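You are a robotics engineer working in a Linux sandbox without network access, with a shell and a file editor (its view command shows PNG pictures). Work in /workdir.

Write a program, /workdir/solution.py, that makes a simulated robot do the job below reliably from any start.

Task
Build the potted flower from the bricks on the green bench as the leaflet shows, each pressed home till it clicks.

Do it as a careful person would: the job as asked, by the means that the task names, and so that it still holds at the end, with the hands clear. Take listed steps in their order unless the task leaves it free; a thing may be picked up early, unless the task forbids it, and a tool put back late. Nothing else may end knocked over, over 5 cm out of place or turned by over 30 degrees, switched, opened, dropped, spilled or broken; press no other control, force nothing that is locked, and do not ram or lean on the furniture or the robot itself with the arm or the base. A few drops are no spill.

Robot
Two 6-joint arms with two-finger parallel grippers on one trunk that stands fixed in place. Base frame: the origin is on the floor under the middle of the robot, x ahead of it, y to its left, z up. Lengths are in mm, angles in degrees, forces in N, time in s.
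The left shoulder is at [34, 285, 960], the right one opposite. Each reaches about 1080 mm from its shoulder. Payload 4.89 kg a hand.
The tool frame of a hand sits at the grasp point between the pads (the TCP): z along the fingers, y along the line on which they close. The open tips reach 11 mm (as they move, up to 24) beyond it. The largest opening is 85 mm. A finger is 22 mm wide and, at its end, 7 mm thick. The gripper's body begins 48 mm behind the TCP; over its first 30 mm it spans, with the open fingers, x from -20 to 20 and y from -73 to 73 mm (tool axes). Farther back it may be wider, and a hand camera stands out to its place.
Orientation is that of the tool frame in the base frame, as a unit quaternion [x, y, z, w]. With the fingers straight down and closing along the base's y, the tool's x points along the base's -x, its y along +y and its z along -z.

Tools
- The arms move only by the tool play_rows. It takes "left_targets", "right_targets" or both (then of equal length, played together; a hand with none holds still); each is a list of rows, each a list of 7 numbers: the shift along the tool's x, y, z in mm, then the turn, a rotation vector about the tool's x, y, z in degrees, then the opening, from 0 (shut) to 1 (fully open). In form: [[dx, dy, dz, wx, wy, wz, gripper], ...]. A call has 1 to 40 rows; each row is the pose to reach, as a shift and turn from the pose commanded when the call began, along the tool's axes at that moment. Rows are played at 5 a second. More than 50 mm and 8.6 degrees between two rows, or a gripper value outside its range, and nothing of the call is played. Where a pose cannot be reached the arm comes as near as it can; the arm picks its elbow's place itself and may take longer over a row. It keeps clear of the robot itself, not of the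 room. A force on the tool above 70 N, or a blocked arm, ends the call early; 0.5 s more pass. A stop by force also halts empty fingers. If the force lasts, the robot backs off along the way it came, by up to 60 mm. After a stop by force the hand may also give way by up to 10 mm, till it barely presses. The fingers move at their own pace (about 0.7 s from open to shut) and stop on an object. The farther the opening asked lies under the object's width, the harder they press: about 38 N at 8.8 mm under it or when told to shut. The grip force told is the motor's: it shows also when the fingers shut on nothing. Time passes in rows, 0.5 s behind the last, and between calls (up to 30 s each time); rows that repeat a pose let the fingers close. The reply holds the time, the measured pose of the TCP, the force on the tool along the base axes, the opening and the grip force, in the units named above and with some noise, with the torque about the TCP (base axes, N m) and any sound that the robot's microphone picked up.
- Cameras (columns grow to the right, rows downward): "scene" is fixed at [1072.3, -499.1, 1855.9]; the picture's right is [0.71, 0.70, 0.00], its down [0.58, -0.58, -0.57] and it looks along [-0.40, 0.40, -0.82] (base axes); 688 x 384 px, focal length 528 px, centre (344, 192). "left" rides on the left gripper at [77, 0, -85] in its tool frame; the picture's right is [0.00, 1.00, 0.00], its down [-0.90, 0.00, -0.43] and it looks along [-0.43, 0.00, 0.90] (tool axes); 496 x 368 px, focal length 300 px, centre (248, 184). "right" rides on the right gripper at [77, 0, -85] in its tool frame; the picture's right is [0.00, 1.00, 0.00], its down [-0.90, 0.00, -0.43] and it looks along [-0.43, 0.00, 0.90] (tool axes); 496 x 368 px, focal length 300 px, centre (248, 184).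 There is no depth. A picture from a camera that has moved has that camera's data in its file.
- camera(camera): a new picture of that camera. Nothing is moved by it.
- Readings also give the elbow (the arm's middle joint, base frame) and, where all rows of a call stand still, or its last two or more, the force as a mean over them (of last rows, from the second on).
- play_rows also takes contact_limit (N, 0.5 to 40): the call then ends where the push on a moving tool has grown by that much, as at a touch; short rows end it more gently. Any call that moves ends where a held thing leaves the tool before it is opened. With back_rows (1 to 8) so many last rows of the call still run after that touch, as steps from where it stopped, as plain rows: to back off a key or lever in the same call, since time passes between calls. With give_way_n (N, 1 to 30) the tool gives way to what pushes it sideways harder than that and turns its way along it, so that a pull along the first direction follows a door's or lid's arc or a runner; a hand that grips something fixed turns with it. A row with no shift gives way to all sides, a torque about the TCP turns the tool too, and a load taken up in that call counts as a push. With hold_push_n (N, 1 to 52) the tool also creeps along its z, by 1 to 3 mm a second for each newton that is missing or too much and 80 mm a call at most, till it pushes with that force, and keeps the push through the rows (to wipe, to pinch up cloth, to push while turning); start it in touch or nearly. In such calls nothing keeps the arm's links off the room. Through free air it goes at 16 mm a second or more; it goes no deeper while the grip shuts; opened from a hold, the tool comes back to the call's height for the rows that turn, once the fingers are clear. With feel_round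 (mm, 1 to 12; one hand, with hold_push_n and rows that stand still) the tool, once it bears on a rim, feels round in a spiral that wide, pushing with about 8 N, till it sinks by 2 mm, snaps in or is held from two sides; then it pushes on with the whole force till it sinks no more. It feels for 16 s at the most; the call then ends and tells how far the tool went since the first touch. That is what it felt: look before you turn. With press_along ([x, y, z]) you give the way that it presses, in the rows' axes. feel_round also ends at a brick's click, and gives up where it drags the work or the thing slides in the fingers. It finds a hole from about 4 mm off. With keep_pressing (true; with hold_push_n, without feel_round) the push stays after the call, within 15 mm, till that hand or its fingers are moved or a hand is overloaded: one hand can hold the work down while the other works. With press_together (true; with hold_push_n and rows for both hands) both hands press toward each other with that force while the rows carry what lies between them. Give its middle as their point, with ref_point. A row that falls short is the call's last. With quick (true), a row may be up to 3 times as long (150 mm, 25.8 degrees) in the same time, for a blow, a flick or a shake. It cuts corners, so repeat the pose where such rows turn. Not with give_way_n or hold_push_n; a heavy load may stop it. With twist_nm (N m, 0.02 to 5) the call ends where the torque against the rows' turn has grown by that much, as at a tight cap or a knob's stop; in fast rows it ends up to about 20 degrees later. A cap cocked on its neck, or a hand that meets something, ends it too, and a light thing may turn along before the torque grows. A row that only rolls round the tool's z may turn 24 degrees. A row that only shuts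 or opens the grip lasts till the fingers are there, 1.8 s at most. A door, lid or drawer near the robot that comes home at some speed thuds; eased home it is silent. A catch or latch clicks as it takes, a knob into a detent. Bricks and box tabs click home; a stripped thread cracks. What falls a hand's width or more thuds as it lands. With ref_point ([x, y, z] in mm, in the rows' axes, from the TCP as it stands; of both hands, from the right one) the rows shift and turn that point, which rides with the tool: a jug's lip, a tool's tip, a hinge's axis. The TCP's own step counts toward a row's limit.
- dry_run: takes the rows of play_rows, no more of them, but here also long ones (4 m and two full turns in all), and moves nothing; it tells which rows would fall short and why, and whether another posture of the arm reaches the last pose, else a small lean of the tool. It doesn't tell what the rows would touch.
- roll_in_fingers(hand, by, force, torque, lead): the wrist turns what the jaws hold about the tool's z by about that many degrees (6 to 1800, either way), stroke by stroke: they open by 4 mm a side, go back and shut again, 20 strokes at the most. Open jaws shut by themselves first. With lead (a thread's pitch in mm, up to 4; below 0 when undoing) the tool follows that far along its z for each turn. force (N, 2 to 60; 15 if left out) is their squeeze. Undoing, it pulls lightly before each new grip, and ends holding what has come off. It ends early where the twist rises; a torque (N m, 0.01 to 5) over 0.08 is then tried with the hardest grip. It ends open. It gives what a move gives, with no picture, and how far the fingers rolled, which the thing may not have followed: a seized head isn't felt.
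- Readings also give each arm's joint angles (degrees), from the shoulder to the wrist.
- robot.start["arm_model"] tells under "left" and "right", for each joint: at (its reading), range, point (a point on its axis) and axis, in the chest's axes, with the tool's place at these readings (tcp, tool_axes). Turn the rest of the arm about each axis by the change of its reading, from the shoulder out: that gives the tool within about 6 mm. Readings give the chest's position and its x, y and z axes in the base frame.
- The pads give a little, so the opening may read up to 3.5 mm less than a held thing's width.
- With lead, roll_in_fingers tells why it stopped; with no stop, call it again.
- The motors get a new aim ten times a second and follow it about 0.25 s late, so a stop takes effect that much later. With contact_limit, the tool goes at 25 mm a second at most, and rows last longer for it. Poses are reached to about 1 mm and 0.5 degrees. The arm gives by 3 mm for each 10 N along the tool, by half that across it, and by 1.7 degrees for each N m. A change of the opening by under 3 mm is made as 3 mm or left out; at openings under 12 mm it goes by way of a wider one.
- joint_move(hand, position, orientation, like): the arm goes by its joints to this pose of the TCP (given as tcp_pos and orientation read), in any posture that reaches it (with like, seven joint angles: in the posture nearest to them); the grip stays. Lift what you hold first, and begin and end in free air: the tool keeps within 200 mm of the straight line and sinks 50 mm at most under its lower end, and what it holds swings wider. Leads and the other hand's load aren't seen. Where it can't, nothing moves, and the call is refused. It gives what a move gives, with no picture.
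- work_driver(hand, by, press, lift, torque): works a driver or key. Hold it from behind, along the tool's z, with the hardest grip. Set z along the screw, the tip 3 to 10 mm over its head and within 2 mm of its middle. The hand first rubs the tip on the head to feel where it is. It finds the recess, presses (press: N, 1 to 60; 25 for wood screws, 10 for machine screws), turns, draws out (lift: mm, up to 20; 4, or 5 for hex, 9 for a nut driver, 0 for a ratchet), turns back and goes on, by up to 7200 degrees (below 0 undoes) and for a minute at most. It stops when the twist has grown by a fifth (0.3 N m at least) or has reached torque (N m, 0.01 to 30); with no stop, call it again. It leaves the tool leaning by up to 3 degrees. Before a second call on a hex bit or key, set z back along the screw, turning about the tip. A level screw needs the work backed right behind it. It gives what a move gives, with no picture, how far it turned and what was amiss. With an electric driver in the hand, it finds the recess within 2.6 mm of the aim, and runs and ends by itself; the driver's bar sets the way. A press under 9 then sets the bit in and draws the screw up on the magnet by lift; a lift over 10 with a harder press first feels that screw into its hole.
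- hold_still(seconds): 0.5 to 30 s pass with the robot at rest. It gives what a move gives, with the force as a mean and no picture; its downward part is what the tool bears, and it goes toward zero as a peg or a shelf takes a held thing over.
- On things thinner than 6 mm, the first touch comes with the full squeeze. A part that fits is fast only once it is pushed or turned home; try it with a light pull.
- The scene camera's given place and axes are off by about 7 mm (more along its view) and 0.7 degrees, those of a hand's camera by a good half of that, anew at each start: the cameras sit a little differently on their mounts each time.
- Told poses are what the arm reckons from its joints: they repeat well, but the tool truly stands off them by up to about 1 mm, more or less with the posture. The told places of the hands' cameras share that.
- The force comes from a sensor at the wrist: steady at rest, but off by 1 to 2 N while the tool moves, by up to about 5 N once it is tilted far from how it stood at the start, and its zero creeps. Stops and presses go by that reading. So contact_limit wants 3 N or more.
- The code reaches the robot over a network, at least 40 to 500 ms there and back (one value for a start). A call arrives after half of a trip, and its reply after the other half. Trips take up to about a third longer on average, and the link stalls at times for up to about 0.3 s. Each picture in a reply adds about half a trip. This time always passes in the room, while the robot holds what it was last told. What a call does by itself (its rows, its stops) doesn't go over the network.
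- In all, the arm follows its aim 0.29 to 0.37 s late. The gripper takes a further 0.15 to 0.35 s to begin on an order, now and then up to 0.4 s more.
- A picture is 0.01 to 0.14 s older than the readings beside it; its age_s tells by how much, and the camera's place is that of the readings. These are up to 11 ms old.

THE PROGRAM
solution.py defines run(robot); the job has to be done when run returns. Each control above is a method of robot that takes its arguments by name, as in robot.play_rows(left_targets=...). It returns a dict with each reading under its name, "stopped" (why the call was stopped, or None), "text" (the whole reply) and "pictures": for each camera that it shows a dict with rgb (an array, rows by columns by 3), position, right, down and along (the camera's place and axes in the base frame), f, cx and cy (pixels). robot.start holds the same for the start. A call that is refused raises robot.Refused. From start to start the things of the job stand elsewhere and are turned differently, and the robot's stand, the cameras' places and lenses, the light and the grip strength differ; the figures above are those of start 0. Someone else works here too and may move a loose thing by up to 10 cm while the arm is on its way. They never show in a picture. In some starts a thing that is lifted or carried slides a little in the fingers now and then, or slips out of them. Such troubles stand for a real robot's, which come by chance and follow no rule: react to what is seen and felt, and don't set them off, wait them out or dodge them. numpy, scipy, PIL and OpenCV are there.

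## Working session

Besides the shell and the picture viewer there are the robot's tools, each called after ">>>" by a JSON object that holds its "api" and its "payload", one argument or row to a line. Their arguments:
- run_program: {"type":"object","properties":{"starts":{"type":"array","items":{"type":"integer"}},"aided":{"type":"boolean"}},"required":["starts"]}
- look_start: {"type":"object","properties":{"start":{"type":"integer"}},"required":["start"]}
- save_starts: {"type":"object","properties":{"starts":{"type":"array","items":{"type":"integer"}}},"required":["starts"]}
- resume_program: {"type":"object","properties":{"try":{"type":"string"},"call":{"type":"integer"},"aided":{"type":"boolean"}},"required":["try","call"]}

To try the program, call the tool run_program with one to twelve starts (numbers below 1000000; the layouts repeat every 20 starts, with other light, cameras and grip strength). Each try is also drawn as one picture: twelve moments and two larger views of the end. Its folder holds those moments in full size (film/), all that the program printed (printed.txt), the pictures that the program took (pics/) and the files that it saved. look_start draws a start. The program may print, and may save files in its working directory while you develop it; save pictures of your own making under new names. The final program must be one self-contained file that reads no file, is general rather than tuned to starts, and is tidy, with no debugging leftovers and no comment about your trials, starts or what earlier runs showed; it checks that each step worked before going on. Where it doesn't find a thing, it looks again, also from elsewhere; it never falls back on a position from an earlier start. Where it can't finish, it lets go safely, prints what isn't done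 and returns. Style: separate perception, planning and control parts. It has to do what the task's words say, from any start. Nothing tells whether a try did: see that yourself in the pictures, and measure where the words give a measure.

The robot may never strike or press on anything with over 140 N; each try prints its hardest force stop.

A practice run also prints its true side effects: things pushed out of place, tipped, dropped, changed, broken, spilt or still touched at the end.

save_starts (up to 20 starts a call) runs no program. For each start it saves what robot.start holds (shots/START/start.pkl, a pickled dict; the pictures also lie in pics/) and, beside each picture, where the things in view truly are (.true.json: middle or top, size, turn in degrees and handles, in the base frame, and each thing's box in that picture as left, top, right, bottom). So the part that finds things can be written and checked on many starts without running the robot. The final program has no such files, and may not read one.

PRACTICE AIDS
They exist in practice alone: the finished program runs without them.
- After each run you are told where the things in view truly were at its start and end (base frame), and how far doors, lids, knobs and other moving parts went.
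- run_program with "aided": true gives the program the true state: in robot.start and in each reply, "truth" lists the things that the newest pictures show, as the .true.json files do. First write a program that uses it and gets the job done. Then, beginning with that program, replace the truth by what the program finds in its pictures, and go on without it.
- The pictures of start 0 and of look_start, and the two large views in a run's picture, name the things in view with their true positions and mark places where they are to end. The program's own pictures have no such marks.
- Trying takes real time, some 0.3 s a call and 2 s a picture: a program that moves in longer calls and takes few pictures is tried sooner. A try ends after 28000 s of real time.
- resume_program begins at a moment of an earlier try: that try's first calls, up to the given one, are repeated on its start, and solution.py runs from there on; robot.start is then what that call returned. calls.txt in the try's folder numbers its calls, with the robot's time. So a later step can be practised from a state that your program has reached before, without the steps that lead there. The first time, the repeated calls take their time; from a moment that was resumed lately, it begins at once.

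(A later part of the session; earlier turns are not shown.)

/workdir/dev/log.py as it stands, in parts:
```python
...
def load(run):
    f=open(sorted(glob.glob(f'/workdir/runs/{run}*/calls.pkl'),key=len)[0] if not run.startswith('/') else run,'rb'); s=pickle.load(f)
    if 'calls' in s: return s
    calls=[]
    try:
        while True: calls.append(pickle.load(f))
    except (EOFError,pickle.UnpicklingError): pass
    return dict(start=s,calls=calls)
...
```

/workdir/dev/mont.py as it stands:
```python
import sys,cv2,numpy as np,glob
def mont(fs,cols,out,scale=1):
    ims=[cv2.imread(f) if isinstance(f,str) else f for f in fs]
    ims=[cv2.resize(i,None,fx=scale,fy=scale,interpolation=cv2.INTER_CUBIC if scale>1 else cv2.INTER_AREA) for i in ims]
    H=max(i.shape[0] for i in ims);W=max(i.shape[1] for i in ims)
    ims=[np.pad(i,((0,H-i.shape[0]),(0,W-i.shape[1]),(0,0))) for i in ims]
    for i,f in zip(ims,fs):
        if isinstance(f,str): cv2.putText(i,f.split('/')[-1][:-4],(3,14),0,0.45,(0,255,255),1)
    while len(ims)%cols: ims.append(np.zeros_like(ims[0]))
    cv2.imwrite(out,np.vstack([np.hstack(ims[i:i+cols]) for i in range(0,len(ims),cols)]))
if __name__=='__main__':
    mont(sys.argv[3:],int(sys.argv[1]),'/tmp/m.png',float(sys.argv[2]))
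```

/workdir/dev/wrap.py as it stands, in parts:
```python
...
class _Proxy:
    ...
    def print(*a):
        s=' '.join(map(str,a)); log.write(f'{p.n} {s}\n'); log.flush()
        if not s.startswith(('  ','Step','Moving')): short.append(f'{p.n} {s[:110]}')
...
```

>>> {"api": "run_program", "payload": {
  "starts": [15,16,18,32,28,21],
  "aided": true
}}

```text
start 15: the program ran to its end; ended at 801 s after 431 calls; force stops 0; side effects: none; picture: runs/017_start15/film.png
truly, at the start (base frame, mm): blue base plate middle [604.0, -36.0, 745.0], turned 163.0 degrees; orange two-by-four brick middle [719.0, -208.0, 752.0], turned 10.0 degrees; orange two-by-four brick middle [434.0, -77.0, 752.0], turned 142.0 degrees; orange two-by-four brick middle [620.0, -189.0, 752.0], turned 133.0 degrees; orange two-by-four brick middle [328.0, -125.0, 752.0], turned 161.0 degrees; black two-by-four building plate middle [746.0, -48.0, 745.0], turned -22.0 degrees; black two-by-four building plate middle [537.0, -186.0, 745.0], turned 7.0 degrees; green two-by-two brick middle [460.0, 9.0, 752.0], turned -138.0 degrees; green two-by-six building plate middle [318.0, -3.0, 745.0], turned 71.0 degrees; green two-by-two brick middle [887.0, -164.0, 752.0], turned -142.0 degrees; red two-by-four brick middle [968.0, -130.0, 752.0], turned -45.0 degrees; yellow two-by-two brick middle [385.0, 27.0, 752.0], turned -178.0 degrees; red two-by-two brick middle [532.0, 73.0, 752.0], turned -146.0 degrees; red two-by-two brick middle [793.0, 105.0, 752.0], turned 130.0 degrees; red two-by-four brick middle [890.0, -15.0, 752.0], turned 100.0 degrees; white two-by-two building tile middle [758.0, -147.0, 743.0], turned -174.0 degrees
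truly, at the end (base frame, mm): blue base plate middle [606.0, -37.0, 745.0], turned 163.0 degrees; orange two-by-four brick middle [621.0, -42.0, 758.0], turned 73.0 degrees; orange two-by-four brick middle [610.0, -22.0, 777.0], turned 163.0 degrees; orange two-by-four brick middle [601.0, -53.0, 777.0], turned 163.0 degrees; black two-by-four building plate middle [621.0, -42.0, 790.0], turned -107.0 degrees; green two-by-two brick middle [606.0, -37.0, 803.0], turned -107.0 degrees; green two-by-six building plate middle [606.0, -37.0, 816.0], turned 73.0 degrees; green two-by-two brick middle [606.0, -37.0, 829.0], turned -107.0 degrees; red two-by-four brick middle [606.0, -37.0, 848.0], turned 73.0 degrees; yellow two-by-two brick middle [606.0, -37.0, 867.0], turned 163.0 degrees; red two-by-two brick middle [616.0, -7.0, 867.0], turned -107.0 degrees; red two-by-two brick middle [597.0, -68.0, 867.0], turned 163.0 degrees; red two-by-four brick middle [606.0, -37.0, 886.0], turned 73.0 degrees; white two-by-two building tile middle [606.0, -37.0, 897.0], turned -107.0 degrees
414 A joint may have sprung, so the flower gets a last press from the top.
430 The potted flower is built.
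2 notes, 431 calls, 69 pics, cpu 61s, real 1487s, rss 208MB

start 16: the program ran to its end; ended at 1806 s after 813 calls; force stops 0; side effects: none; picture: runs/017_start16/film.png
truly, at the start (base frame, mm): blue base plate middle [651.0, -64.0, 745.0], turned -65.0 degrees; orange two-by-four brick middle [619.0, 163.0, 752.0], turned 139.0 degrees; orange two-by-four brick middle [338.0, -46.0, 752.0], turned -154.0 degrees; orange two-by-four brick middle [938.0, -84.0, 752.0], turned -16.0 degrees; orange two-by-four brick middle [462.0, -24.0, 752.0], turned 57.0 degrees; black two-by-four building plate middle [536.0, 116.0, 745.0], turned 115.0 degrees; black two-by-four building plate middle [452.0, -122.0, 745.0], turned -129.0 degrees; green two-by-two brick middle [297.0, -125.0, 752.0], turned 67.0 degrees; green two-by-six building plate middle [323.0, 218.0, 745.0], turned 138.0 degrees; green two-by-two brick middle [613.0, 38.0, 752.0], turned -114.0 degrees; red two-by-four brick middle [815.0, -141.0, 752.0], turned 76.0 degrees; yellow two-by-two brick middle [404.0, 149.0, 752.0], turned -14.0 degrees; red two-by-two brick middle [349.0, 91.0, 752.0], turned -67.0 degrees; red two-by-two brick middle [753.0, -9.0, 752.0], turned 107.0 degrees; red two-by-four brick middle [772.0, 140.0, 752.0], turned 8.0 degrees; white two-by-two building tile middle [849.0, 110.0, 743.0], turned 1.0 degrees
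truly, at the end (base frame, mm): blue base plate middle [528.0, 124.0, 756.0], turned -70.0 degrees; orange two-by-four brick middle [619.0, 163.0, 752.0], turned 139.0 degrees; orange two-by-four brick middle [450.0, -45.0, 752.0], turned -107.0 degrees; orange two-by-four brick middle [689.0, 93.0, 752.0], turned 1.0 degrees; orange two-by-four brick middle [285.0, 120.0, 752.0], turned -172.0 degrees; black two-by-four building plate middle [405.0, -135.0, 745.0], turned -126.0 degrees; green two-by-two brick middle [297.0, -125.0, 752.0], turned 67.0 degrees; green two-by-six building plate middle [285.0, 30.0, 745.0], turned 136.0 degrees; green two-by-two brick middle [613.0, 38.0, 752.0], turned -114.0 degrees; red two-by-four brick middle [815.0, -141.0, 752.0], turned 76.0 degrees; yellow two-by-two brick middle [404.0, 149.0, 752.0], turned -14.0 degrees; red two-by-two brick middle [349.0, 91.0, 752.0], turned -67.0 degrees; red two-by-two brick middle [753.0, -9.0, 752.0], turned 107.0 degrees; red two-by-four brick middle [772.0, 140.0, 752.0], turned 8.0 degrees; white two-by-two building tile middle [795.0, 60.0, 743.0], turned 0.0 degrees
688 Trouble: the right arm was stopped in row 12 (right hand): the held thing left the tool.
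689 The orange 2x4 brick has slipped out of the fingers.
804 Trouble: the plant cannot be made out.
812 Not finished: the orange 2x4 brick of step 2 could not be set in. Still to be set in: orange 2x4 brick (step 2
19 notes, 813 calls, 311 pics, cpu 236s, real 3049s, rss 207MB

start 18: the program ran to its end; ended at 744 s after 379 calls; force stops 0; side effects: none; picture: runs/017_start18/film.png
truly, at the start (base frame, mm): blue base plate middle [676.0, -33.0, 745.0], turned 77.0 degrees; orange two-by-four brick middle [995.0, -62.0, 752.0], turned 111.0 degrees; orange two-by-four brick middle [387.0, -172.0, 752.0], turned -22.0 degrees; orange two-by-four brick middle [632.0, -158.0, 752.0], turned -9.0 degrees; orange two-by-four brick middle [355.0, 37.0, 752.0], turned -156.0 degrees; black two-by-four building plate middle [903.0, -25.0, 745.0], turned -105.0 degrees; black two-by-four building plate middle [555.0, -5.0, 745.0], turned 30.0 degrees; green two-by-two brick middle [553.0, -191.0, 752.0], turned -132.0 degrees; green two-by-six building plate middle [376.0, -80.0, 745.0], turned -175.0 degrees; green two-by-two brick middle [769.0, -176.0, 752.0], turned 175.0 degrees; red two-by-four brick middle [920.0, -153.0, 752.0], turned 21.0 degrees; yellow two-by-two brick middle [630.0, 114.0, 752.0], turned 57.0 degrees; red two-by-two brick middle [464.0, -100.0, 752.0], turned 17.0 degrees; red two-by-two brick middle [567.0, -98.0, 752.0], turned 11.0 degrees; red two-by-four brick middle [804.0, 35.0, 752.0], turned -135.0 degrees; white two-by-two building tile middle [785.0, -100.0, 743.0], turned -157.0 degrees
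truly, at the end (base frame, mm): blue base plate middle [677.0, -34.0, 745.0], turned 77.0 degrees; orange two-by-four brick middle [680.0, -18.0, 758.0], turned 167.0 degrees; orange two-by-four brick middle [661.0, -30.0, 777.0], turned 77.0 degrees; black two-by-four building plate middle [673.0, -49.0, 790.0], turned -13.0 degrees; black two-by-four building plate middle [680.0, -18.0, 790.0], turned -13.0 degrees; green two-by-six building plate middle [677.0, -34.0, 816.0], turned 167.0 degrees; green two-by-two brick middle [677.0, -34.0, 829.0], turned 167.0 degrees; red two-by-four brick middle [677.0, -34.0, 848.0], turned -13.0 degrees; yellow two-by-two brick middle [677.0, -34.0, 867.0], turned 77.0 degrees; red two-by-two brick middle [708.0, -41.0, 867.0], turned -14.0 degrees; red two-by-two brick middle [646.0, -26.0, 867.0], turned -14.0 degrees; red two-by-four brick middle [677.0, -34.0, 886.0], turned -13.0 degrees; white two-by-two building tile middle [677.0, -34.0, 897.0], turned 167.0 degrees
378 The potted flower is built.
1 notes, 379 calls, 62 pics, cpu 59s, real 1363s, rss 208MB

start 32: the program ran to its end; ended at 856 s after 412 calls; force stops 0; side effects: none; picture: runs/017_start32/film.png
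truly, at the start (base frame, mm): blue base plate middle [500.0, 46.0, 745.0], turned -53.0 degrees; orange two-by-four brick middle [536.0, -97.0, 752.0], turned -160.0 degrees; orange two-by-four brick middle [348.0, 83.0, 752.0], turned -21.0 degrees; orange two-by-four brick middle [889.0, 172.0, 752.0], turned -100.0 degrees; orange two-by-four brick middle [319.0, 2.0, 752.0], turned -178.0 degrees; black two-by-four building plate middle [866.0, 62.0, 745.0], turned -57.0 degrees; black two-by-four building plate middle [574.0, 167.0, 745.0], turned 78.0 degrees; green two-by-two brick middle [394.0, -37.0, 752.0], turned -9.0 degrees; green two-by-six building plate middle [614.0, -69.0, 745.0], turned -95.0 degrees; green two-by-two brick middle [842.0, -155.0, 752.0], turned 75.0 degrees; red two-by-four brick middle [661.0, 64.0, 752.0], turned 36.0 degrees; yellow two-by-two brick middle [427.0, -127.0, 752.0], turned 34.0 degrees; red two-by-two brick middle [536.0, -155.0, 752.0], turned -178.0 degrees; red two-by-two brick middle [712.0, 155.0, 752.0], turned -85.0 degrees; red two-by-four brick middle [717.0, -121.0, 752.0], turned -154.0 degrees; white two-by-two building tile middle [798.0, 113.0, 743.0], turned 60.0 degrees
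truly, at the end (base frame, mm): blue base plate middle [498.0, 50.0, 745.0], turned -54.0 degrees; orange two-by-four brick middle [507.0, 37.0, 758.0], turned -144.0 degrees; orange two-by-four brick middle [488.0, 63.0, 758.0], turned 36.0 degrees; orange two-by-four brick middle [511.0, 59.0, 777.0], turned -54.0 degrees; orange two-by-four brick middle [485.0, 40.0, 777.0], turned 126.0 degrees; black two-by-four building plate middle [507.0, 37.0, 790.0], turned 36.0 degrees; black two-by-four building plate middle [488.0, 63.0, 790.0], turned 36.0 degrees; green two-by-six building plate middle [498.0, 50.0, 816.0], turned -144.0 degrees; green two-by-two brick middle [498.0, 50.0, 829.0], turned 126.0 degrees; red two-by-four brick middle [498.0, 50.0, 886.0], turned 36.0 degrees; red two-by-two brick middle [524.0, 69.0, 867.0], turned -55.0 degrees; red two-by-four brick middle [498.0, 50.0, 848.0], turned -144.0 degrees; white two-by-two building tile middle [498.0, 50.0, 897.0], turned 36.0 degrees
truly, parts that move: kitchen scale tare button slides from 0 (shut) to 2 (open) mm: -0 at the start, -0 to -0 on the way, -0 at the end
411 The potted flower is built.
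1 notes, 412 calls, 72 pics, cpu 54s, real 1534s, rss 211MB

start 28: the program ran to its end; ended at 978 s after 513 calls; force stops 0; side effects: none; picture: runs/017_start28/film.png
truly, at the start (base frame, mm): blue base plate middle [516.0, -150.0, 745.0], turned -100.0 degrees; orange two-by-four brick middle [578.0, -38.0, 752.0], turned 175.0 degrees; orange two-by-four brick middle [270.0, 95.0, 752.0], turned -143.0 degrees; orange two-by-four brick middle [733.0, -22.0, 752.0], turned 135.0 degrees; orange two-by-four brick middle [253.0, -162.0, 752.0], turned 129.0 degrees; black two-by-four building plate middle [630.0, -126.0, 745.0], turned -3.0 degrees; black two-by-four building plate middle [289.0, -45.0, 745.0], turned 5.0 degrees; green two-by-two brick middle [454.0, 54.0, 752.0], turned 179.0 degrees; green two-by-six building plate middle [344.0, 60.0, 745.0], turned -94.0 degrees; green two-by-two brick middle [333.0, -114.0, 752.0], turned 42.0 degrees; red two-by-four brick middle [769.0, -119.0, 752.0], turned -141.0 degrees; yellow two-by-two brick middle [409.0, -54.0, 752.0], turned 172.0 degrees; red two-by-two brick middle [547.0, 66.0, 752.0], turned 24.0 degrees; red two-by-two brick middle [848.0, 22.0, 752.0], turned -100.0 degrees; red two-by-four brick middle [933.0, -30.0, 752.0], turned -150.0 degrees; white two-by-two building tile middle [648.0, -70.0, 743.0], turned 10.0 degrees
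truly, at the end (base frame, mm): blue base plate middle [517.0, -151.0, 745.0], turned -99.0 degrees; orange two-by-four brick middle [501.0, -149.0, 777.0], turned -99.0 degrees; orange two-by-four brick middle [514.0, -167.0, 758.0], turned 171.0 degrees; orange two-by-four brick middle [519.0, -135.0, 758.0], turned 171.0 degrees; orange two-by-four brick middle [533.0, -154.0, 777.0], turned 81.0 degrees; black two-by-four building plate middle [519.0, -135.0, 790.0], turned -9.0 degrees; black two-by-four building plate middle [514.0, -167.0, 790.0], turned -9.0 degrees; green two-by-two brick middle [517.0, -151.0, 829.0], turned 171.0 degrees; green two-by-six building plate middle [517.0, -151.0, 816.0], turned 171.0 degrees; green two-by-two brick middle [517.0, -151.0, 803.0], turned -9.0 degrees; red two-by-four brick middle [518.0, -151.0, 886.0], turned 171.0 degrees; yellow two-by-two brick middle [518.0, -151.0, 867.0], turned 171.0 degrees; red two-by-two brick middle [486.0, -146.0, 867.0], turned -9.0 degrees; red two-by-two brick middle [549.0, -156.0, 867.0], turned -99.0 degrees; red two-by-four brick middle [517.0, -151.0, 848.0], turned 171.0 degrees; white two-by-two building tile middle [518.0, -151.0, 897.0], turned -9.0 degrees
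446 Trouble: the right arm was stopped in row 6 (right hand): the held thing left the tool.
447 The red 2x4 brick has slipped out of the fingers.
512 The potted flower is built.
3 notes, 513 calls, 82 pics, cpu 83s, real 1855s, rss 208MB

start 21: the program ran to its end; ended at 1193 s after 647 calls; force stops 0; side effects: none; picture: runs/017_start21/film.png
truly, at the start (base frame, mm): blue base plate middle [606.0, -26.0, 745.0], turned 2.0 degrees; orange two-by-four brick middle [661.0, 191.0, 752.0], turned -63.0 degrees; orange two-by-four brick middle [366.0, 16.0, 752.0], turned 173.0 degrees; orange two-by-four brick middle [481.0, 131.0, 752.0], turned -134.0 degrees; orange two-by-four brick middle [451.0, 31.0, 752.0], turned -90.0 degrees; black two-by-four building plate middle [855.0, 61.0, 745.0], turned -2.0 degrees; black two-by-four building plate middle [506.0, 235.0, 745.0], turned -52.0 degrees; green two-by-two brick middle [472.0, -39.0, 752.0], turned 49.0 degrees; green two-by-six building plate middle [341.0, 132.0, 745.0], turned 117.0 degrees; green two-by-two brick middle [723.0, 103.0, 752.0], turned 172.0 degrees; red two-by-four brick middle [782.0, 256.0, 752.0], turned -52.0 degrees; yellow two-by-two brick middle [728.0, 31.0, 752.0], turned 146.0 degrees; red two-by-two brick middle [671.0, 93.0, 752.0], turned -83.0 degrees; red two-by-two brick middle [874.0, 206.0, 752.0], turned 27.0 degrees; red two-by-four brick middle [949.0, 231.0, 752.0], turned 49.0 degrees; white two-by-two building tile middle [696.0, -54.0, 743.0], turned -62.0 degrees
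truly, at the end (base frame, mm): orange two-by-four brick middle [603.0, -11.0, 758.0], turned 3.0 degrees; orange two-by-four brick middle [605.0, -43.0, 758.0], turned -177.0 degrees; black two-by-four building plate middle [605.0, -43.0, 790.0], turned 3.0 degrees; green two-by-two brick middle [604.0, -27.0, 829.0], turned -177.0 degrees; red two-by-four brick middle [604.0, -27.0, 886.0], turned -177.0 degrees; red two-by-four brick middle [604.0, -27.0, 848.0], turned 3.0 degrees
386 Trouble: the black 2x4 plate does not find the studs.
451 Trouble: the right arm was stopped in row 4 (right hand): the held thing left the tool.
452 The green 2x2 brick has slipped out of the fingers.
646 The potted flower is built.
4 notes, 647 calls, 110 pics, cpu 89s, real 2286s, rss 207MB
```

```bash
cd /workdir; python3 dev/audit.py 017; cat runs/017_start16/log.txt | cut -c1-220
```

```text
017_start15 lat -4 -7 -4 -5 -4 -6 -5 -1 -2 -2 -2 -2 -2 -2 1 -3 -2 -2 -3 tilt 0000000000000000 [(352, 'pop')] noclick 2 tips 2 slid 0 moves 2  
017_start16 lat  tilt 0 [(246, 'pop, click, pop'), (586, 'thud')] noclick 0 tips 0 slid 0 moves 14  
017_start18 lat -2 -4 -6 -4 -5 -2 -4 -3 -3 -1 -1 0 -1 0 0 tilt 000000000000000 [] noclick 0 tips 0 slid 0 moves 2  
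017_start21 lat -6 -5 -6 -3 -6 -3 -5 -3 -6 -3 -3 -2 -2 -2 -4 -4 -3 -3 -3 -4 -5 -2 -3 -4 -3 -3 -1 -1 1 -2 0 tilt 0000000000011 [] noclick 16 tips 0 slid 0 moves 6  
017_start28 lat -5 -1 -5 -1 -4 -1 -4 -1 -3 0 -4 -3 -3 -2 -2 -2 -1 -4 -1 -2 1 0 -3 -4 -2 tilt 0000000000111111 [(445, 'thud')] noclick 5 tips 6 slid 4 moves 3  
017_start32 lat -6 -4 -3 -2 -2 -4 -1 -2 -4 -3 -3 -1 -1 -1 1 -4 0 tilt 000000000111101 [] noclick 2 tips 0 slid 0 moves 3  
27 Moving the white 2x2 tile to where it is easier to take.
27    1.0 right (15, 0, 0, 0) [849. 109. 743.] [-0.  0.  1.] [790.  60. 766.] [-180.   15.]
42 Moving the orange 2x4 brick to where it is easier to take.
42    1.0 right (15, 0, 0, 0) [938. -84. 749.] [-0. -0.  1.] [850. -59. 769.] [-193.   15.]
54 Moving the green 2x6 plate to where it is easier to take.
54    1.8 right (25, 0, 0, 0) [324. 217. 743.] [0. 0. 1.] [291.  24. 766.] [-45.  25.]
81 Trouble: the right arm was stopped in row 8 (right hand): the held thing left the tool.
82 The orange 2x4 brick has slipped out of the fingers.
82    [658. -79. 805.]
102 Moving the orange 2x4 brick to where it is easier to take.
102    2.3 right (15, 0, 0, 0) [578. -62. 755.] [-0.12 -0.12  0.99] [492. -44. 769.] [-205.   13.]
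110    stick [0.96 0.58 0.47]
112 Trouble: the orange 2x4 brick sticks to the plant.
121 Moving the orange 2x4 brick to where it is easier to take.
121    2.5 right (-15, 0, 0, 0) [579. -62. 754.] [-0.11 -0.12  0.99] [492. -44. 769.] [-25. -13.]
130    stick [0.89 0.51 0.37]
132 Trouble: the orange 2x4 brick sticks to the plant.
141 Moving the orange 2x4 brick to where it is easier to take.
141    2.5 right (25, 0, 0, 0) [579. -62. 754.] [-0.1  -0.12  0.99] [490. -42. 768.] [-205.   23.]
149    stick [0.96 0.5  0.55]
151 Trouble: the orange 2x4 brick sticks to the plant.
160 Moving the orange 2x4 brick to where it is easier to take.
160    7.2 left (0, 0, 0, 0) [578. -61. 754.] [-0.09 -0.11  0.99] [497. -43. 770.] [-124.   -8.]
172    stick [0.6  0.45 0.32]
174 Trouble: the orange 2x4 brick sticks to the plant.
185 Moving the orange 2x4 brick to where it is easier to take.
185    7.1 left (0, 0, 0, 0) [578. -61. 754.] [-0.09 -0.11  0.99] [467.   2. 770.] [57.  8.]
194    stick [0.73 0.47 0.23]
196 Trouble: the orange 2x4 brick sticks to the plant.
207 Moving the orange 2x4 brick to where it is easier to take.
207    7.7 left (15, 0, 16, 0) [578. -61. 754.] [-0.08 -0.11  0.99] [439. -45. 772.] [-125.    7.]
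219    stick [0.51 0.59 0.34]
235 Moving the orange 2x4 brick to where it is easier to take.
235    1.6 right (-15, 0, 0, 0) [452. -30. 755.] [-0.02  0.    1.  ] [387.  32. 764.] [-27. -14.]
243    stick [0.91 0.92 0.32]
258 Moving the black 2x4 plate to where it is easier to take.
258    0.0 right (0, 0, 0, 0) [ 452. -121.  743.] [ 0. -0.  1.] [ 405. -135.  764.] [53. -0.]
271 Moving the orange 2x4 brick to where it is easier to take.
271    1.3 right (-15, 0, 0, 0) [286. 136. 749.] [-0.  0.  1.] [286. 116. 764.] [-262.  -15.]
312 Trouble: the plant cannot be made out.
320 Moving the black 2x4 plate to where it is easier to take.
320    13.4 left (15, -24, 0, 0) [536. 116. 743.] [0. 0. 1.] [449. -50. 766.] [-106.   15.]
323 Trouble: the black 2x4 plate is not as it was.
385 Trouble: the plant cannot be made out.
453 Trouble: the plant cannot be made out.
521 Trouble: the plant cannot be made out.
587 Trouble: the right arm was stopped in row 7 (right hand): the held thing left the tool.
588 The orange 2x4 brick has slipped out of the fingers.
588    [ 526.  118. 1002.]
685 Trouble: the plant cannot be made out.
688 Trouble: the right arm was stopped in row 12 (right hand): the held thing left the tool.
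689 The orange 2x4 brick has slipped out of the fingers.
689    [691.  76. 803.]
728 Moving the orange 2x4 brick to where it is easier to take.
728    0.0 right (0, 0, 0, 0) [511. 136. 770.] [0. 0. 1.] [450. -45. 764.] [-78.   0.]
737    stick [0.35 0.33 0.32]
804 Trouble: the plant cannot be made out.
812 Not finished: the orange 2x4 brick of step 2 could not be set in. Still to be set in: orange 2x4 brick (step 2), orange 2x4 brick (step 2), orange 2x4 brick (step 3), orange 2x4 brick (step 3), black 2x4 plate (step 
```

View /workdir/runs/017_start16/film.png

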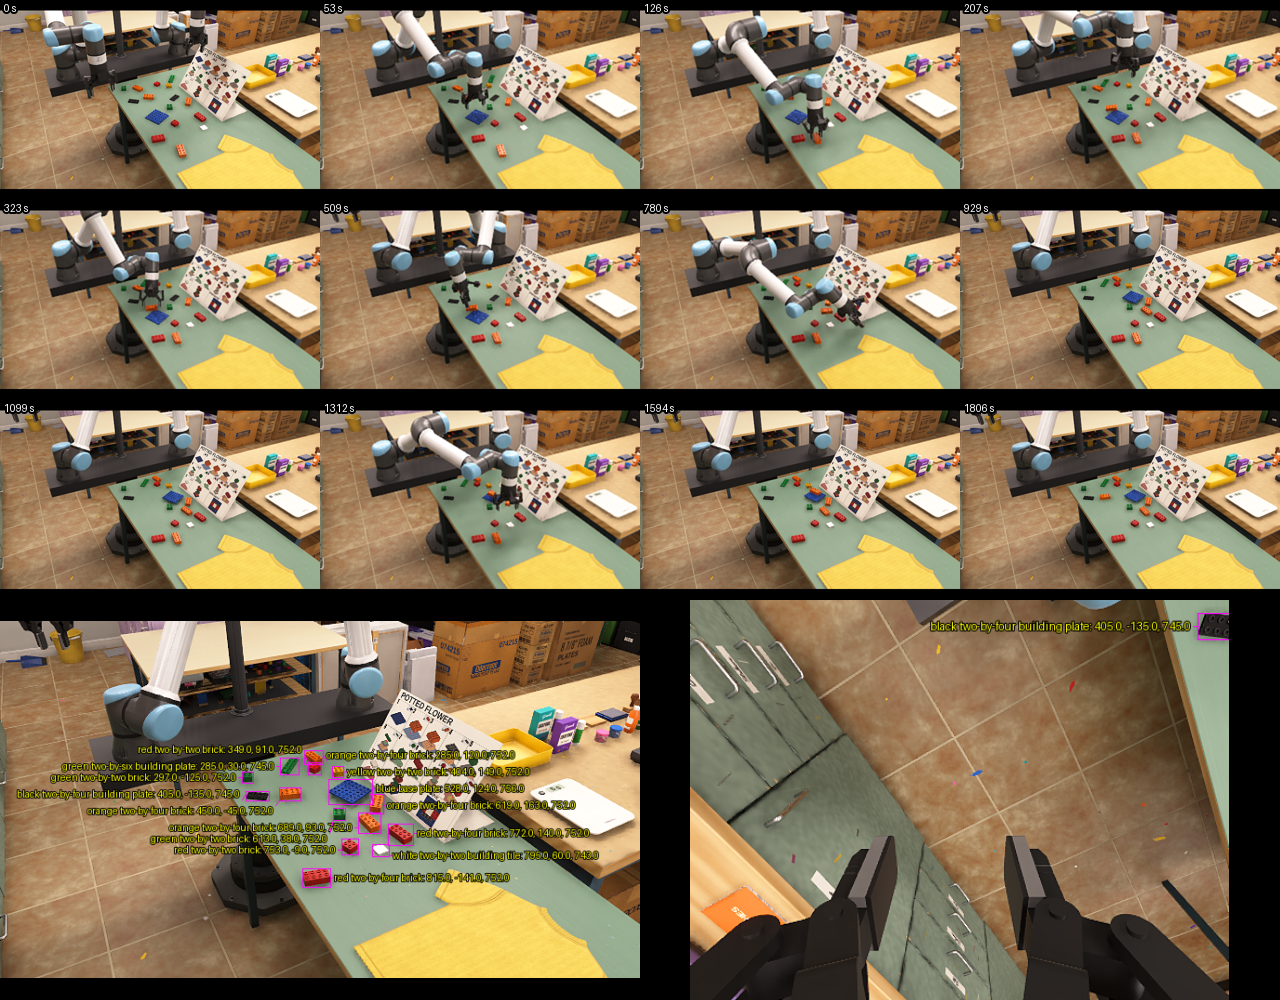

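```bash
cd /workdir; cat dev/log.py dev/show.py; python3 - <<'EOF'
import sys; sys.path.insert(0,'dev')
from log import load
L=load('017_start16')
last=None
for i,c in enumerate(L['calls'][:330]):
    if c[0]=='camera' and c[2].get('truth'):
        s=[(t['name'][:6],t['centre'],t['turn'] if 'turn' in t else None,t['tilt']) for t in c[2]['truth'] if ('base' in t['name'] or ('orange' in t['name'] and t['centre'][0]<600))]
        if i>70: print(i,c[1].get('camera'),s)
EOF
```

```text
import sys,pickle,glob,numpy as np
from scipy.spatial.transform import Rotation as R
np.set_printoptions(suppress=True,precision=1,linewidth=200)
def load(run):
    f=open(sorted(glob.glob(f'/workdir/runs/{run}*/calls.pkl'),key=len)[0] if not run.startswith('/') else run,'rb'); s=pickle.load(f)
    if 'calls' in s: return s
    calls=[]
    try:
        while True: calls.append(pickle.load(f))
    except (EOFError,pickle.UnpicklingError): pass
    return dict(start=s,calls=calls)
def yt(q):
    M=R.from_quat(q).as_matrix(); return round(np.degrees(np.arctan2(M[1,1],M[0,1]))-90),round(np.degrees(np.arctan2(M[2,0],-M[2,2])))
def line(i,c):
    n,kw,r=c
    if 'refused' in r: return f'{i} {n} REFUSED {r["refused"][:200]}'
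    if n=='camera': return f'{i} camera {kw["camera"]}'
    side='left' if 'left_targets' in kw or kw.get('hand')=='left' else 'right'
    rows=kw.get(side+'_targets',[[0]*7])
    o={k:v for k,v in kw.items() if 'targets' not in k}
    if side+'_tcp_pos' not in r: return f'{i} {n} {r.get("text")[:300]}'
    return f"{i} t{r['time_s']:.0f} {n[:4]} {side[0]} n{len(rows)} g{rows[-1][6]*85:.0f} {o or ''} p{np.array(r[side+'_tcp_pos'])} {yt(r[side+'_orientation'])} F{np.array(r[side+'_contact_force'])} w{r[side+'_width']} {r.get('heard') or ''} {(r['stopped'] or '')[:70]}"
if __name__=='__main__':
    L=load(sys.argv[1]); a=int(sys.argv[2]) if len(sys.argv)>2 else 0; b=int(sys.argv[3]) if len(sys.argv)>3 else 10**6
    for i,c in enumerate(L['calls']):
        if a<=i<b: print(line(i,c))
"""show.py RUN cols scale i j k ... : montage of the pictures of those camera calls -> /tmp/m.png"""
import sys,cv2,numpy as np
sys.path.insert(0,'/workdir/dev')
from log import load
from mont import mont
L=load(sys.argv[1]); ims=[]
for i in map(int,sys.argv[4:]):
    p=list(L['calls'][i][2]['pictures'].values())[0]; im=np.ascontiguousarray(np.uint8(p['rgb'])[...,::-1]); cv2.putText(im,str(i),(3,14),0,0.5,(0,255,255),1); ims.append(im)
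mont(ims,int(sys.argv[2]),'/tmp/m.png',float(sys.argv[3]))
73 right [('blue b', [651.0, -64.0, 745.0], None, 0), ('orange', [338.0, -46.0, 752.0], None, 0), ('orange', [462.0, -24.0, 752.0], None, 0)]
75 right [('blue b', [651.0, -64.0, 745.0], None, 0), ('orange', [338.0, -46.0, 752.0], None, 0), ('orange', [462.0, -24.0, 752.0], None, 0)]
84 right [('blue b', [652.0, -64.0, 745.0], None, 0), ('orange', [338.0, -46.0, 752.0], None, 0), ('orange', [578.0, -63.0, 757.0], None, 10)]
86 right [('blue b', [652.0, -64.0, 745.0], None, 0), ('orange', [338.0, -46.0, 752.0], None, 0), ('orange', [578.0, -63.0, 757.0], None, 10)]
88 right [('blue b', [652.0, -64.0, 745.0], None, 0), ('orange', [338.0, -46.0, 752.0], None, 0), ('orange', [578.0, -63.0, 757.0], None, 10)]
90 right [('blue b', [652.0, -64.0, 745.0], None, 0), ('orange', [338.0, -46.0, 752.0], None, 0), ('orange', [578.0, -63.0, 757.0], None, 10)]
92 scene [('blue b', [652.0, -64.0, 745.0], None, 0), ('orange', [338.0, -46.0, 752.0], None, 0), ('orange', [578.0, -63.0, 757.0], None, 10)]
94 right [('blue b', [652.0, -64.0, 745.0], None, 0), ('orange', [338.0, -46.0, 752.0], None, 0), ('orange', [578.0, -63.0, 757.0], None, 10)]
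96 right [('blue b', [652.0, -64.0, 745.0], None, 0), ('orange', [338.0, -46.0, 752.0], None, 0), ('orange', [578.0, -63.0, 757.0], None, 10)]
99 right [('blue b', [652.0, -64.0, 745.0], None, 0), ('orange', [338.0, -46.0, 752.0], None, 0), ('orange', [578.0, -63.0, 757.0], None, 10)]
101 right [('blue b', [652.0, -64.0, 745.0], None, 0), ('orange', [338.0, -46.0, 752.0], None, 0), ('orange', [578.0, -63.0, 757.0], None, 10)]
103 right [('blue b', [652.0, -64.0, 745.0], None, 0), ('orange', [338.0, -46.0, 752.0], None, 0), ('orange', [578.0, -63.0, 757.0], None, 10)]
107 right [('blue b', [652.0, -64.0, 745.0], None, 0), ('orange', [338.0, -46.0, 752.0], None, 0), ('orange', [578.0, -63.0, 757.0], None, 9)]
109 right [('blue b', [651.0, -64.0, 749.0], None, 3), ('orange', [338.0, -46.0, 752.0], None, 0), ('orange', [578.0, -63.0, 764.0], None, 9)]
115 right [('blue b', [651.0, -64.0, 745.0], None, 0), ('orange', [338.0, -46.0, 752.0], None, 0), ('orange', [578.0, -62.0, 757.0], None, 9)]
118 right [('blue b', [651.0, -64.0, 745.0], None, 0), ('orange', [338.0, -46.0, 752.0], None, 0), ('orange', [578.0, -62.0, 757.0], None, 9)]
120 right [('blue b', [651.0, -64.0, 745.0], None, 0), ('orange', [338.0, -46.0, 752.0], None, 0), ('orange', [578.0, -62.0, 757.0], None, 9)]
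122 right [('blue b', [651.0, -64.0, 745.0], None, 0), ('orange', [338.0, -46.0, 752.0], None, 0), ('orange', [578.0, -62.0, 757.0], None, 9)]
127 right [('blue b', [651.0, -64.0, 745.0], None, 0), ('orange', [338.0, -46.0, 752.0], None, 0), ('orange', [578.0, -63.0, 757.0], None, 9)]
129 right [('blue b', [651.0, -64.0, 749.0], None, 4), ('orange', [338.0, -46.0, 752.0], None, 0), ('orange', [578.0, -63.0, 764.0], None, 9)]
135 right [('blue b', [652.0, -64.0, 745.0], None, 0), ('orange', [338.0, -46.0, 752.0], None, 0), ('orange', [578.0, -62.0, 757.0], None, 9)]
138 right [('blue b', [652.0, -64.0, 745.0], None, 0), ('orange', [338.0, -46.0, 752.0], None, 0), ('orange', [578.0, -62.0, 757.0], None, 9)]
140 right [('blue b', [652.0, -64.0, 745.0], None, 0), ('orange', [338.0, -46.0, 752.0], None, 0), ('orange', [578.0, -62.0, 757.0], None, 9)]
142 right [('blue b', [652.0, -64.0, 745.0], None, 0), ('orange', [338.0, -46.0, 752.0], None, 0), ('orange', [578.0, -62.0, 757.0], None, 9)]
146 right [('blue b', [651.0, -63.0, 745.0], None, 0), ('orange', [338.0, -46.0, 752.0], None, 0), ('orange', [578.0, -62.0, 757.0], None, 9)]
148 right [('blue b', [651.0, -63.0, 748.0], None, 3), ('orange', [338.0, -46.0, 752.0], None, 0), ('orange', [578.0, -62.0, 762.0], None, 8)]
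154 right [('blue b', [651.0, -63.0, 745.0], None, 0), ('orange', [338.0, -46.0, 752.0], None, 0), ('orange', [578.0, -61.0, 756.0], None, 8)]
157 right [('blue b', [651.0, -63.0, 745.0], None, 0), ('orange', [338.0, -46.0, 752.0], None, 0), ('orange', [578.0, -61.0, 756.0], None, 8)]
159 right [('blue b', [651.0, -63.0, 745.0], None, 0), ('orange', [338.0, -46.0, 752.0], None, 0), ('orange', [578.0, -61.0, 756.0], None, 8)]
164 left [('blue b', [651.0, -63.0, 745.0], None, 0), ('orange', [338.0, -46.0, 752.0], None, 0), ('orange', [578.0, -61.0, 756.0], None, 8)]
169 left [('blue b', [651.0, -63.0, 745.0], None, 0), ('orange', [338.0, -46.0, 752.0], None, 0), ('orange', [578.0, -61.0, 756.0], None, 8)]
171 left [('blue b', [650.0, -62.0, 749.0], None, 3), ('orange', [338.0, -46.0, 752.0], None, 0), ('orange', [578.0, -61.0, 763.0], None, 8)]
179 right [('blue b', [650.0, -62.0, 745.0], None, 0), ('orange', [338.0, -46.0, 752.0], None, 0), ('orange', [578.0, -61.0, 756.0], None, 8)]
182 right [('blue b', [650.0, -62.0, 745.0], None, 0), ('orange', [338.0, -46.0, 752.0], None, 0), ('orange', [578.0, -61.0, 756.0], None, 8)]
184 right [('blue b', [650.0, -62.0, 745.0], None, 0), ('orange', [338.0, -46.0, 752.0], None, 0), ('orange', [578.0, -61.0, 756.0], None, 8)]
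187 left [('blue b', [650.0, -62.0, 745.0], None, 0), ('orange', [338.0, -46.0, 752.0], None, 0), ('orange', [578.0, -61.0, 756.0], None, 8)]
191 left [('blue b', [651.0, -62.0, 745.0], None, 0), ('orange', [338.0, -46.0, 752.0], None, 0), ('orange', [578.0, -61.0, 756.0], None, 8)]
193 left [('blue b', [651.0, -62.0, 749.0], None, 3), ('orange', [338.0, -46.0, 752.0], None, 0), ('orange', [578.0, -61.0, 763.0], None, 8)]
200 right [('blue b', [651.0, -62.0, 745.0], None, 0), ('orange', [338.0, -46.0, 752.0], None, 0), ('orange', [578.0, -61.0, 756.0], None, 8)]
203 right [('blue b', [651.0, -62.0, 745.0], None, 0), ('orange', [338.0, -46.0, 752.0], None, 0), ('orange', [578.0, -61.0, 756.0], None, 8)]
206 right [('blue b', [651.0, -62.0, 745.0], None, 0), ('orange', [338.0, -46.0, 752.0], None, 0), ('orange', [578.0, -61.0, 756.0], None, 8)]
211 left [('blue b', [651.0, -62.0, 745.0], None, 0), ('orange', [338.0, -46.0, 752.0], None, 0), ('orange', [578.0, -61.0, 756.0], None, 8)]
216 left [('blue b', [650.0, -62.0, 745.0], None, 0), ('orange', [338.0, -46.0, 752.0], None, 0), ('orange', [577.0, -61.0, 756.0], None, 8)]
218 left [('blue b', [650.0, -62.0, 749.0], None, 3), ('orange', [338.0, -46.0, 752.0], None, 0), ('orange', [577.0, -61.0, 764.0], None, 8)]
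221 left [('blue b', [521.0, -39.0, 759.0], None, 11), ('orange', [338.0, -46.0, 752.0], None, 0), ('orange', [451.0, -30.0, 783.0], None, 1)]
225 left [('blue b', [524.0, -39.0, 745.0], None, 0), ('orange', [338.0, -46.0, 752.0], None, 0), ('orange', [452.0, -30.0, 758.0], None, 1)]
229 right [('blue b', [524.0, -39.0, 745.0], None, 0), ('orange', [338.0, -46.0, 752.0], None, 0), ('orange', [452.0, -30.0, 758.0], None, 1)]
232 right [('blue b', [524.0, -39.0, 745.0], None, 0), ('orange', [338.0, -46.0, 752.0], None, 0), ('orange', [452.0, -30.0, 758.0], None, 1)]
234 right [('blue b', [524.0, -39.0, 745.0], None, 0), ('orange', [338.0, -46.0, 752.0], None, 0), ('orange', [452.0, -30.0, 758.0], None, 1)]
236 right [('blue b', [524.0, -39.0, 745.0], None, 0), ('orange', [338.0, -46.0, 752.0], None, 0), ('orange', [452.0, -30.0, 758.0], None, 1)]
240 right [('blue b', [524.0, -39.0, 745.0], None, 0), ('orange', [338.0, -46.0, 752.0], None, 0), ('orange', [452.0, -30.0, 758.0], None, 1)]
242 right [('blue b', [523.0, -38.0, 745.0], None, 0), ('orange', [338.0, -46.0, 752.0], None, 0), ('orange', [452.0, -29.0, 758.0], None, 1)]
245 right [('blue b', [462.0, 31.0, 761.0], None, 1), ('orange', [338.0, -46.0, 752.0], None, 0), ('orange', [390.0, 30.0, 774.0], None, 1)]
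249 right [('blue b', [537.0, 105.0, 768.0], None, 3), ('orange', [338.0, -46.0, 752.0], None, 0), ('orange', [465.0, 105.0, 783.0], None, 1)]
253 right [('blue b', [536.0, 105.0, 756.0], None, 0), ('orange', [338.0, -46.0, 752.0], None, 0), ('orange', [286.0, 135.0, 781.0], None, 1)]
257 right [('blue b', [536.0, 105.0, 756.0], None, 0), ('orange', [338.0, -46.0, 752.0], None, 0), ('orange', [286.0, 135.0, 752.0], None, 0)]
259 right [('blue b', [536.0, 105.0, 756.0], None, 0), ('orange', [338.0, -46.0, 752.0], None, 0), ('orange', [286.0, 135.0, 752.0], None, 0)]
266 right [('blue b', [536.0, 105.0, 756.0], None, 0), ('orange', [338.0, -46.0, 752.0], None, 0), ('orange', [286.0, 135.0, 752.0], None, 0)]
270 right [('blue b', [536.0, 105.0, 756.0], None, 0), ('orange', [338.0, -46.0, 752.0], None, 0), ('orange', [286.0, 135.0, 752.0], None, 0)]
272 right [('blue b', [536.0, 105.0, 756.0], None, 0), ('orange', [338.0, -46.0, 752.0], None, 0), ('orange', [286.0, 135.0, 752.0], None, 0)]
278 right [('blue b', [536.0, 105.0, 756.0], None, 0), ('orange', [338.0, -46.0, 752.0], None, 0), ('orange', [285.0, 120.0, 782.0], None, 0)]
282 right [('blue b', [536.0, 105.0, 756.0], None, 0), ('orange', [338.0, -46.0, 752.0], None, 0), ('orange', [285.0, 120.0, 752.0], None, 0)]
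284 right [('blue b', [536.0, 105.0, 756.0], None, 0), ('orange', [338.0, -46.0, 752.0], None, 0), ('orange', [285.0, 120.0, 752.0], None, 0)]
291 right [('blue b', [536.0, 105.0, 756.0], None, 0), ('orange', [530.0, -53.0, 788.0], None, 0), ('orange', [285.0, 120.0, 752.0], None, 0)]
293 right [('blue b', [536.0, 105.0, 756.0], None, 0), ('orange', [450.0, -105.0, 999.0], None, 0), ('orange', [285.0, 120.0, 752.0], None, 0)]
295 right [('blue b', [536.0, 105.0, 756.0], None, 0), ('orange', [300.0, 121.0, 1000.0], None, 0), ('orange', [285.0, 120.0, 752.0], None, 0)]
297 right [('blue b', [536.0, 105.0, 756.0], None, 0), ('orange', [551.0, 89.0, 787.0], None, 1), ('orange', [285.0, 120.0, 752.0], None, 0)]
299 right [('blue b', [536.0, 105.0, 756.0], None, 0), ('orange', [525.0, 46.0, 999.0], None, 0), ('orange', [285.0, 120.0, 752.0], None, 0)]
301 right [('blue b', [536.0, 105.0, 756.0], None, 0), ('orange', [545.0, 94.0, 788.0], None, 1), ('orange', [285.0, 120.0, 752.0], None, 0)]
303 right [('blue b', [536.0, 105.0, 756.0], None, 0), ('orange', [450.0, 194.0, 1000.0], None, 0), ('orange', [285.0, 120.0, 752.0], None, 0)]
305 right [('blue b', [536.0, 105.0, 756.0], None, 0), ('orange', [544.0, 91.0, 788.0], None, 0), ('orange', [285.0, 120.0, 752.0], None, 0)]
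307 right [('blue b', [536.0, 105.0, 756.0], None, 0), ('orange', [526.0, 120.0, 999.0], None, 0), ('orange', [285.0, 120.0, 752.0], None, 0)]
309 right [('blue b', [536.0, 105.0, 756.0], None, 0), ('orange', [546.0, 92.0, 788.0], None, 0), ('orange', [285.0, 120.0, 752.0], None, 0)]
311 right [('blue b', [536.0, 105.0, 756.0], None, 0), ('orange', [599.0, 196.0, 1000.0], None, 0), ('orange', [285.0, 120.0, 752.0], None, 0)]
313 right [('blue b', [536.0, 105.0, 756.0], None, 0), ('orange', [599.0, 196.0, 1000.0], None, 0), ('orange', [285.0, 120.0, 752.0], None, 0)]
315 right [('blue b', [536.0, 105.0, 756.0], None, 0), ('orange', [285.0, 120.0, 752.0], None, 0)]
319 right [('blue b', [536.0, 105.0, 756.0], None, 0), ('orange', [285.0, 120.0, 752.0], None, 0)]
322 left [('blue b', [536.0, 105.0, 756.0], None, 0), ('orange', [285.0, 120.0, 752.0], None, 0)]
328 right [('blue b', [536.0, 105.0, 756.0], None, 0), ('orange', [285.0, 120.0, 752.0], None, 0)]
```

```bash
cd /workdir; python3 dev/log.py 017_start16 76 113 | cut -c1-200; python3 dev/log.py 017_start16 236 258 | cut -c1-200; python3 dev/show.py 017_start16 3 1 103 107 109 216 218 221 240 242 245
```

```text
76 t179 play r n5 g44  p[461.3 -24.7 794.3] (56, 0) F[-0.6  0.5  0.7] w43.9  
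77 t182 play r n10 g44 {'contact_limit': 5.0} p[462.1 -24.1 769.7] (56, 0) F[-0.6 -0.2  0.1] w43.9  
78 t184 play r n3 g0  p[462.2 -24.  769.8] (56, 0) F[-0.3 -0.1  2.4] w31.6  
79 t186 play r n5 g0  p[462.9 -24.5 799.8] (56, 0) F[-0.7 -0.1 -0.6] w31.6  
80 t188 play r n9 g0  p[658.3 -79.3 804.7] (26, 0) F[-0.5 -0.1  0. ] w20.4  stopped in row 8 (right hand): the held thing left the tool; the comma
81 t189 hold r n1 g0 {'seconds': 1.0} p[658.3 -79.3 804.6] (26, 0) F[-1.  -0.2 -0.2] w0.0  
82 t191 play r n5 g0  p[658.2 -79.8 834.9] (26, 0) F[-0.8  0.3  0.1] w0.0  
83 t195 play r n15 g85  p[ 675.8  -29.6 1019.4] (-57, 0) F[-0.1  0.3  0.1] w85.3  
84 camera right
85 t199 play r n12 g85  p[ 600.   -29.8 1020.3] (5, 0) F[-0.5 -0.2  0.6] w85.3  
86 camera right
87 t203 play r n12 g85  p[ 600.1  -29.9 1020. ] (66, 0) F[-0.7  0.   0.4] w85.3  
88 camera right
89 t207 play r n11 g85  p[ 674.9  -29.7 1019.1] (-237, 0) F[-0.9 -0.1  0.1] w85.3  
90 camera right
91 t216 play r n35 g85  p[ 279.6 -559.5 1250.7] (-30, 0) F[-0.7  0.1  0.5] w85.3  
92 camera scene
93 t221 play r n21 g85  p[ 450.4 -105.9 1019.3] (-51, 0) F[-0.4 -0.3  1. ] w85.3  
94 camera right
95 t224 play r n9 g85  p[584.1 -89.6 850.1] (-60, 0) F[-0.7 -0.4  0.4] w85.3  
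96 camera right
97 t231 play r n24 g85  p[585.8 -85.8 851.5] (-265, -22) F[-0.7 -0.3  1.1] w85.3  
98 t233 play r n6 g85  p[585.4 -84.8 851.9] (-240, -25) F[-0.7  0.   1.7] w85.3  
99 camera right
100 t237 play r n14 g85  p[558.2 -80.6 854. ] (40, -25) F[-0.3  1.   1.6] w85.3  
101 camera right
102 t244 play r n19 g80  p[575.4 -59.8 824.5] (-211, 15) F[-0.3 -0.1 -0.4] w79.9  
103 camera right
104 t247 play r n5 g80  p[574.9 -60.6 793. ] (-211, 15) F[0.4 0.  0.7] w79.9  
105 t249 play r n9 g80 {'contact_limit': 5.0} p[575.5 -60.6 769.2] (-211, 15) F[-0.7  0.3 -0.2] w79.9  
106 t251 play r n3 g0  p[575.5 -60.6 769.4] (-211, 15) F[-0.2 -0.1  2.5] w65.6  
107 camera right
108 t253 play r n3 g0  p[575.2 -60.4 776. ] (-211, 15) F[-0.2 -0.5 -0.2] w65.6  
109 camera right
110 t255 play r n4 g0 {'contact_limit': 5.0} p[575.1 -60.4 769.7] (-211, 15) F[-0.3  0.   0. ] w65.6  stopped in row 4 (right hand): the force on the tool changed by as muc
111 t256 play r n3 g78  p[575.2 -60.4 769.7] (-211, 15) F[-0.3 -0.2  0.4] w77.9  
112 t258 hold r n1 g0 {'seconds': 1.0} p[575.1 -60.4 769.7] (-211, 15) F[-0.1 -0.1  0. ] w77.9  
236 camera right
237 t572 play r n5 g78  p[448.6 -28.1 793.8] (-35, -15) F[ 0.5 -0.6  0.6] w77.9  
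238 t574 play r n10 g78 {'contact_limit': 5.0} p[448.9 -27.6 769.8] (-35, -15) F[ 0.2 -0.3  0.5] w77.9  
239 t576 play r n3 g0  p[448.8 -27.6 770. ] (-35, -15) F[0.  0.  0.7] w63.6  
240 camera right
241 t578 play r n3 g0  p[448.6 -27.6 777. ] (-35, -15) F[-0.3 -0.4  0.2] w63.6  
242 camera right
243 t580 play r n5 g0  p[448.6 -27.4 806.8] (-35, -15) F[ 0.1 -0.9 -1.1] w63.6  
244 t582 play r n6 g0  p[387.3  31.3 793.4] (-27, -14) F[ 0.2 -0.3 -0.8] w63.6  
245 camera right
246 t586 play r n11 g0 {'contact_limit': 5.0} p[388.3  31.9 777.2] (-27, -14) F[-0.8 -0.5  0.6] w63.6 pop, click, pop stopped in row 9 (right hand): the force on the tool changed by as muc
247 t588 play r n5 g0  p[386.9  31.5 807. ] (-27, -14) F[-0.4 -0.6 -0.3] w63.6  
248 t590 play r n6 g0  p[463.  106.2 802.3] (-28, -14) F[-0.4 -0.7 -0.4] w63.6  
249 camera right
250 t593 play r n14 g0 {'contact_limit': 5.0} p[462.5 106.9 781.1] (-28, -14) F[ 0.1 -1.3  0.7] w63.6  stopped in row 10 (right hand): the force on the tool changed by as mu
251 t595 play r n5 g0  p[462.2 106.8 811.1] (-28, -13) F[ 0.3 -0.1 -0.5] w63.6  
252 t600 play r n20 g0  p[286.3 132.6 800.7] (-262, -13) F[-0.8 -0.5  1.2] w63.6  
253 camera right
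254 t604 play r n14 g0 {'contact_limit': 5.0} p[285.8 132.5 772. ] (-262, -13) F[-1.1 -0.2  2.4] w63.6  stopped in row 13 (right hand): the force on the tool changed by as mu
255 t605 play r n3 g76  p[285.9 132.5 772. ] (-262, -13) F[-0.9 -0.2  1.6] w76.5  
256 t607 play r n6 g76  p[285.4 132.3 826.6] (-262, -14) F[-0.6  0.   0.8] w76.5  
257 camera right
```

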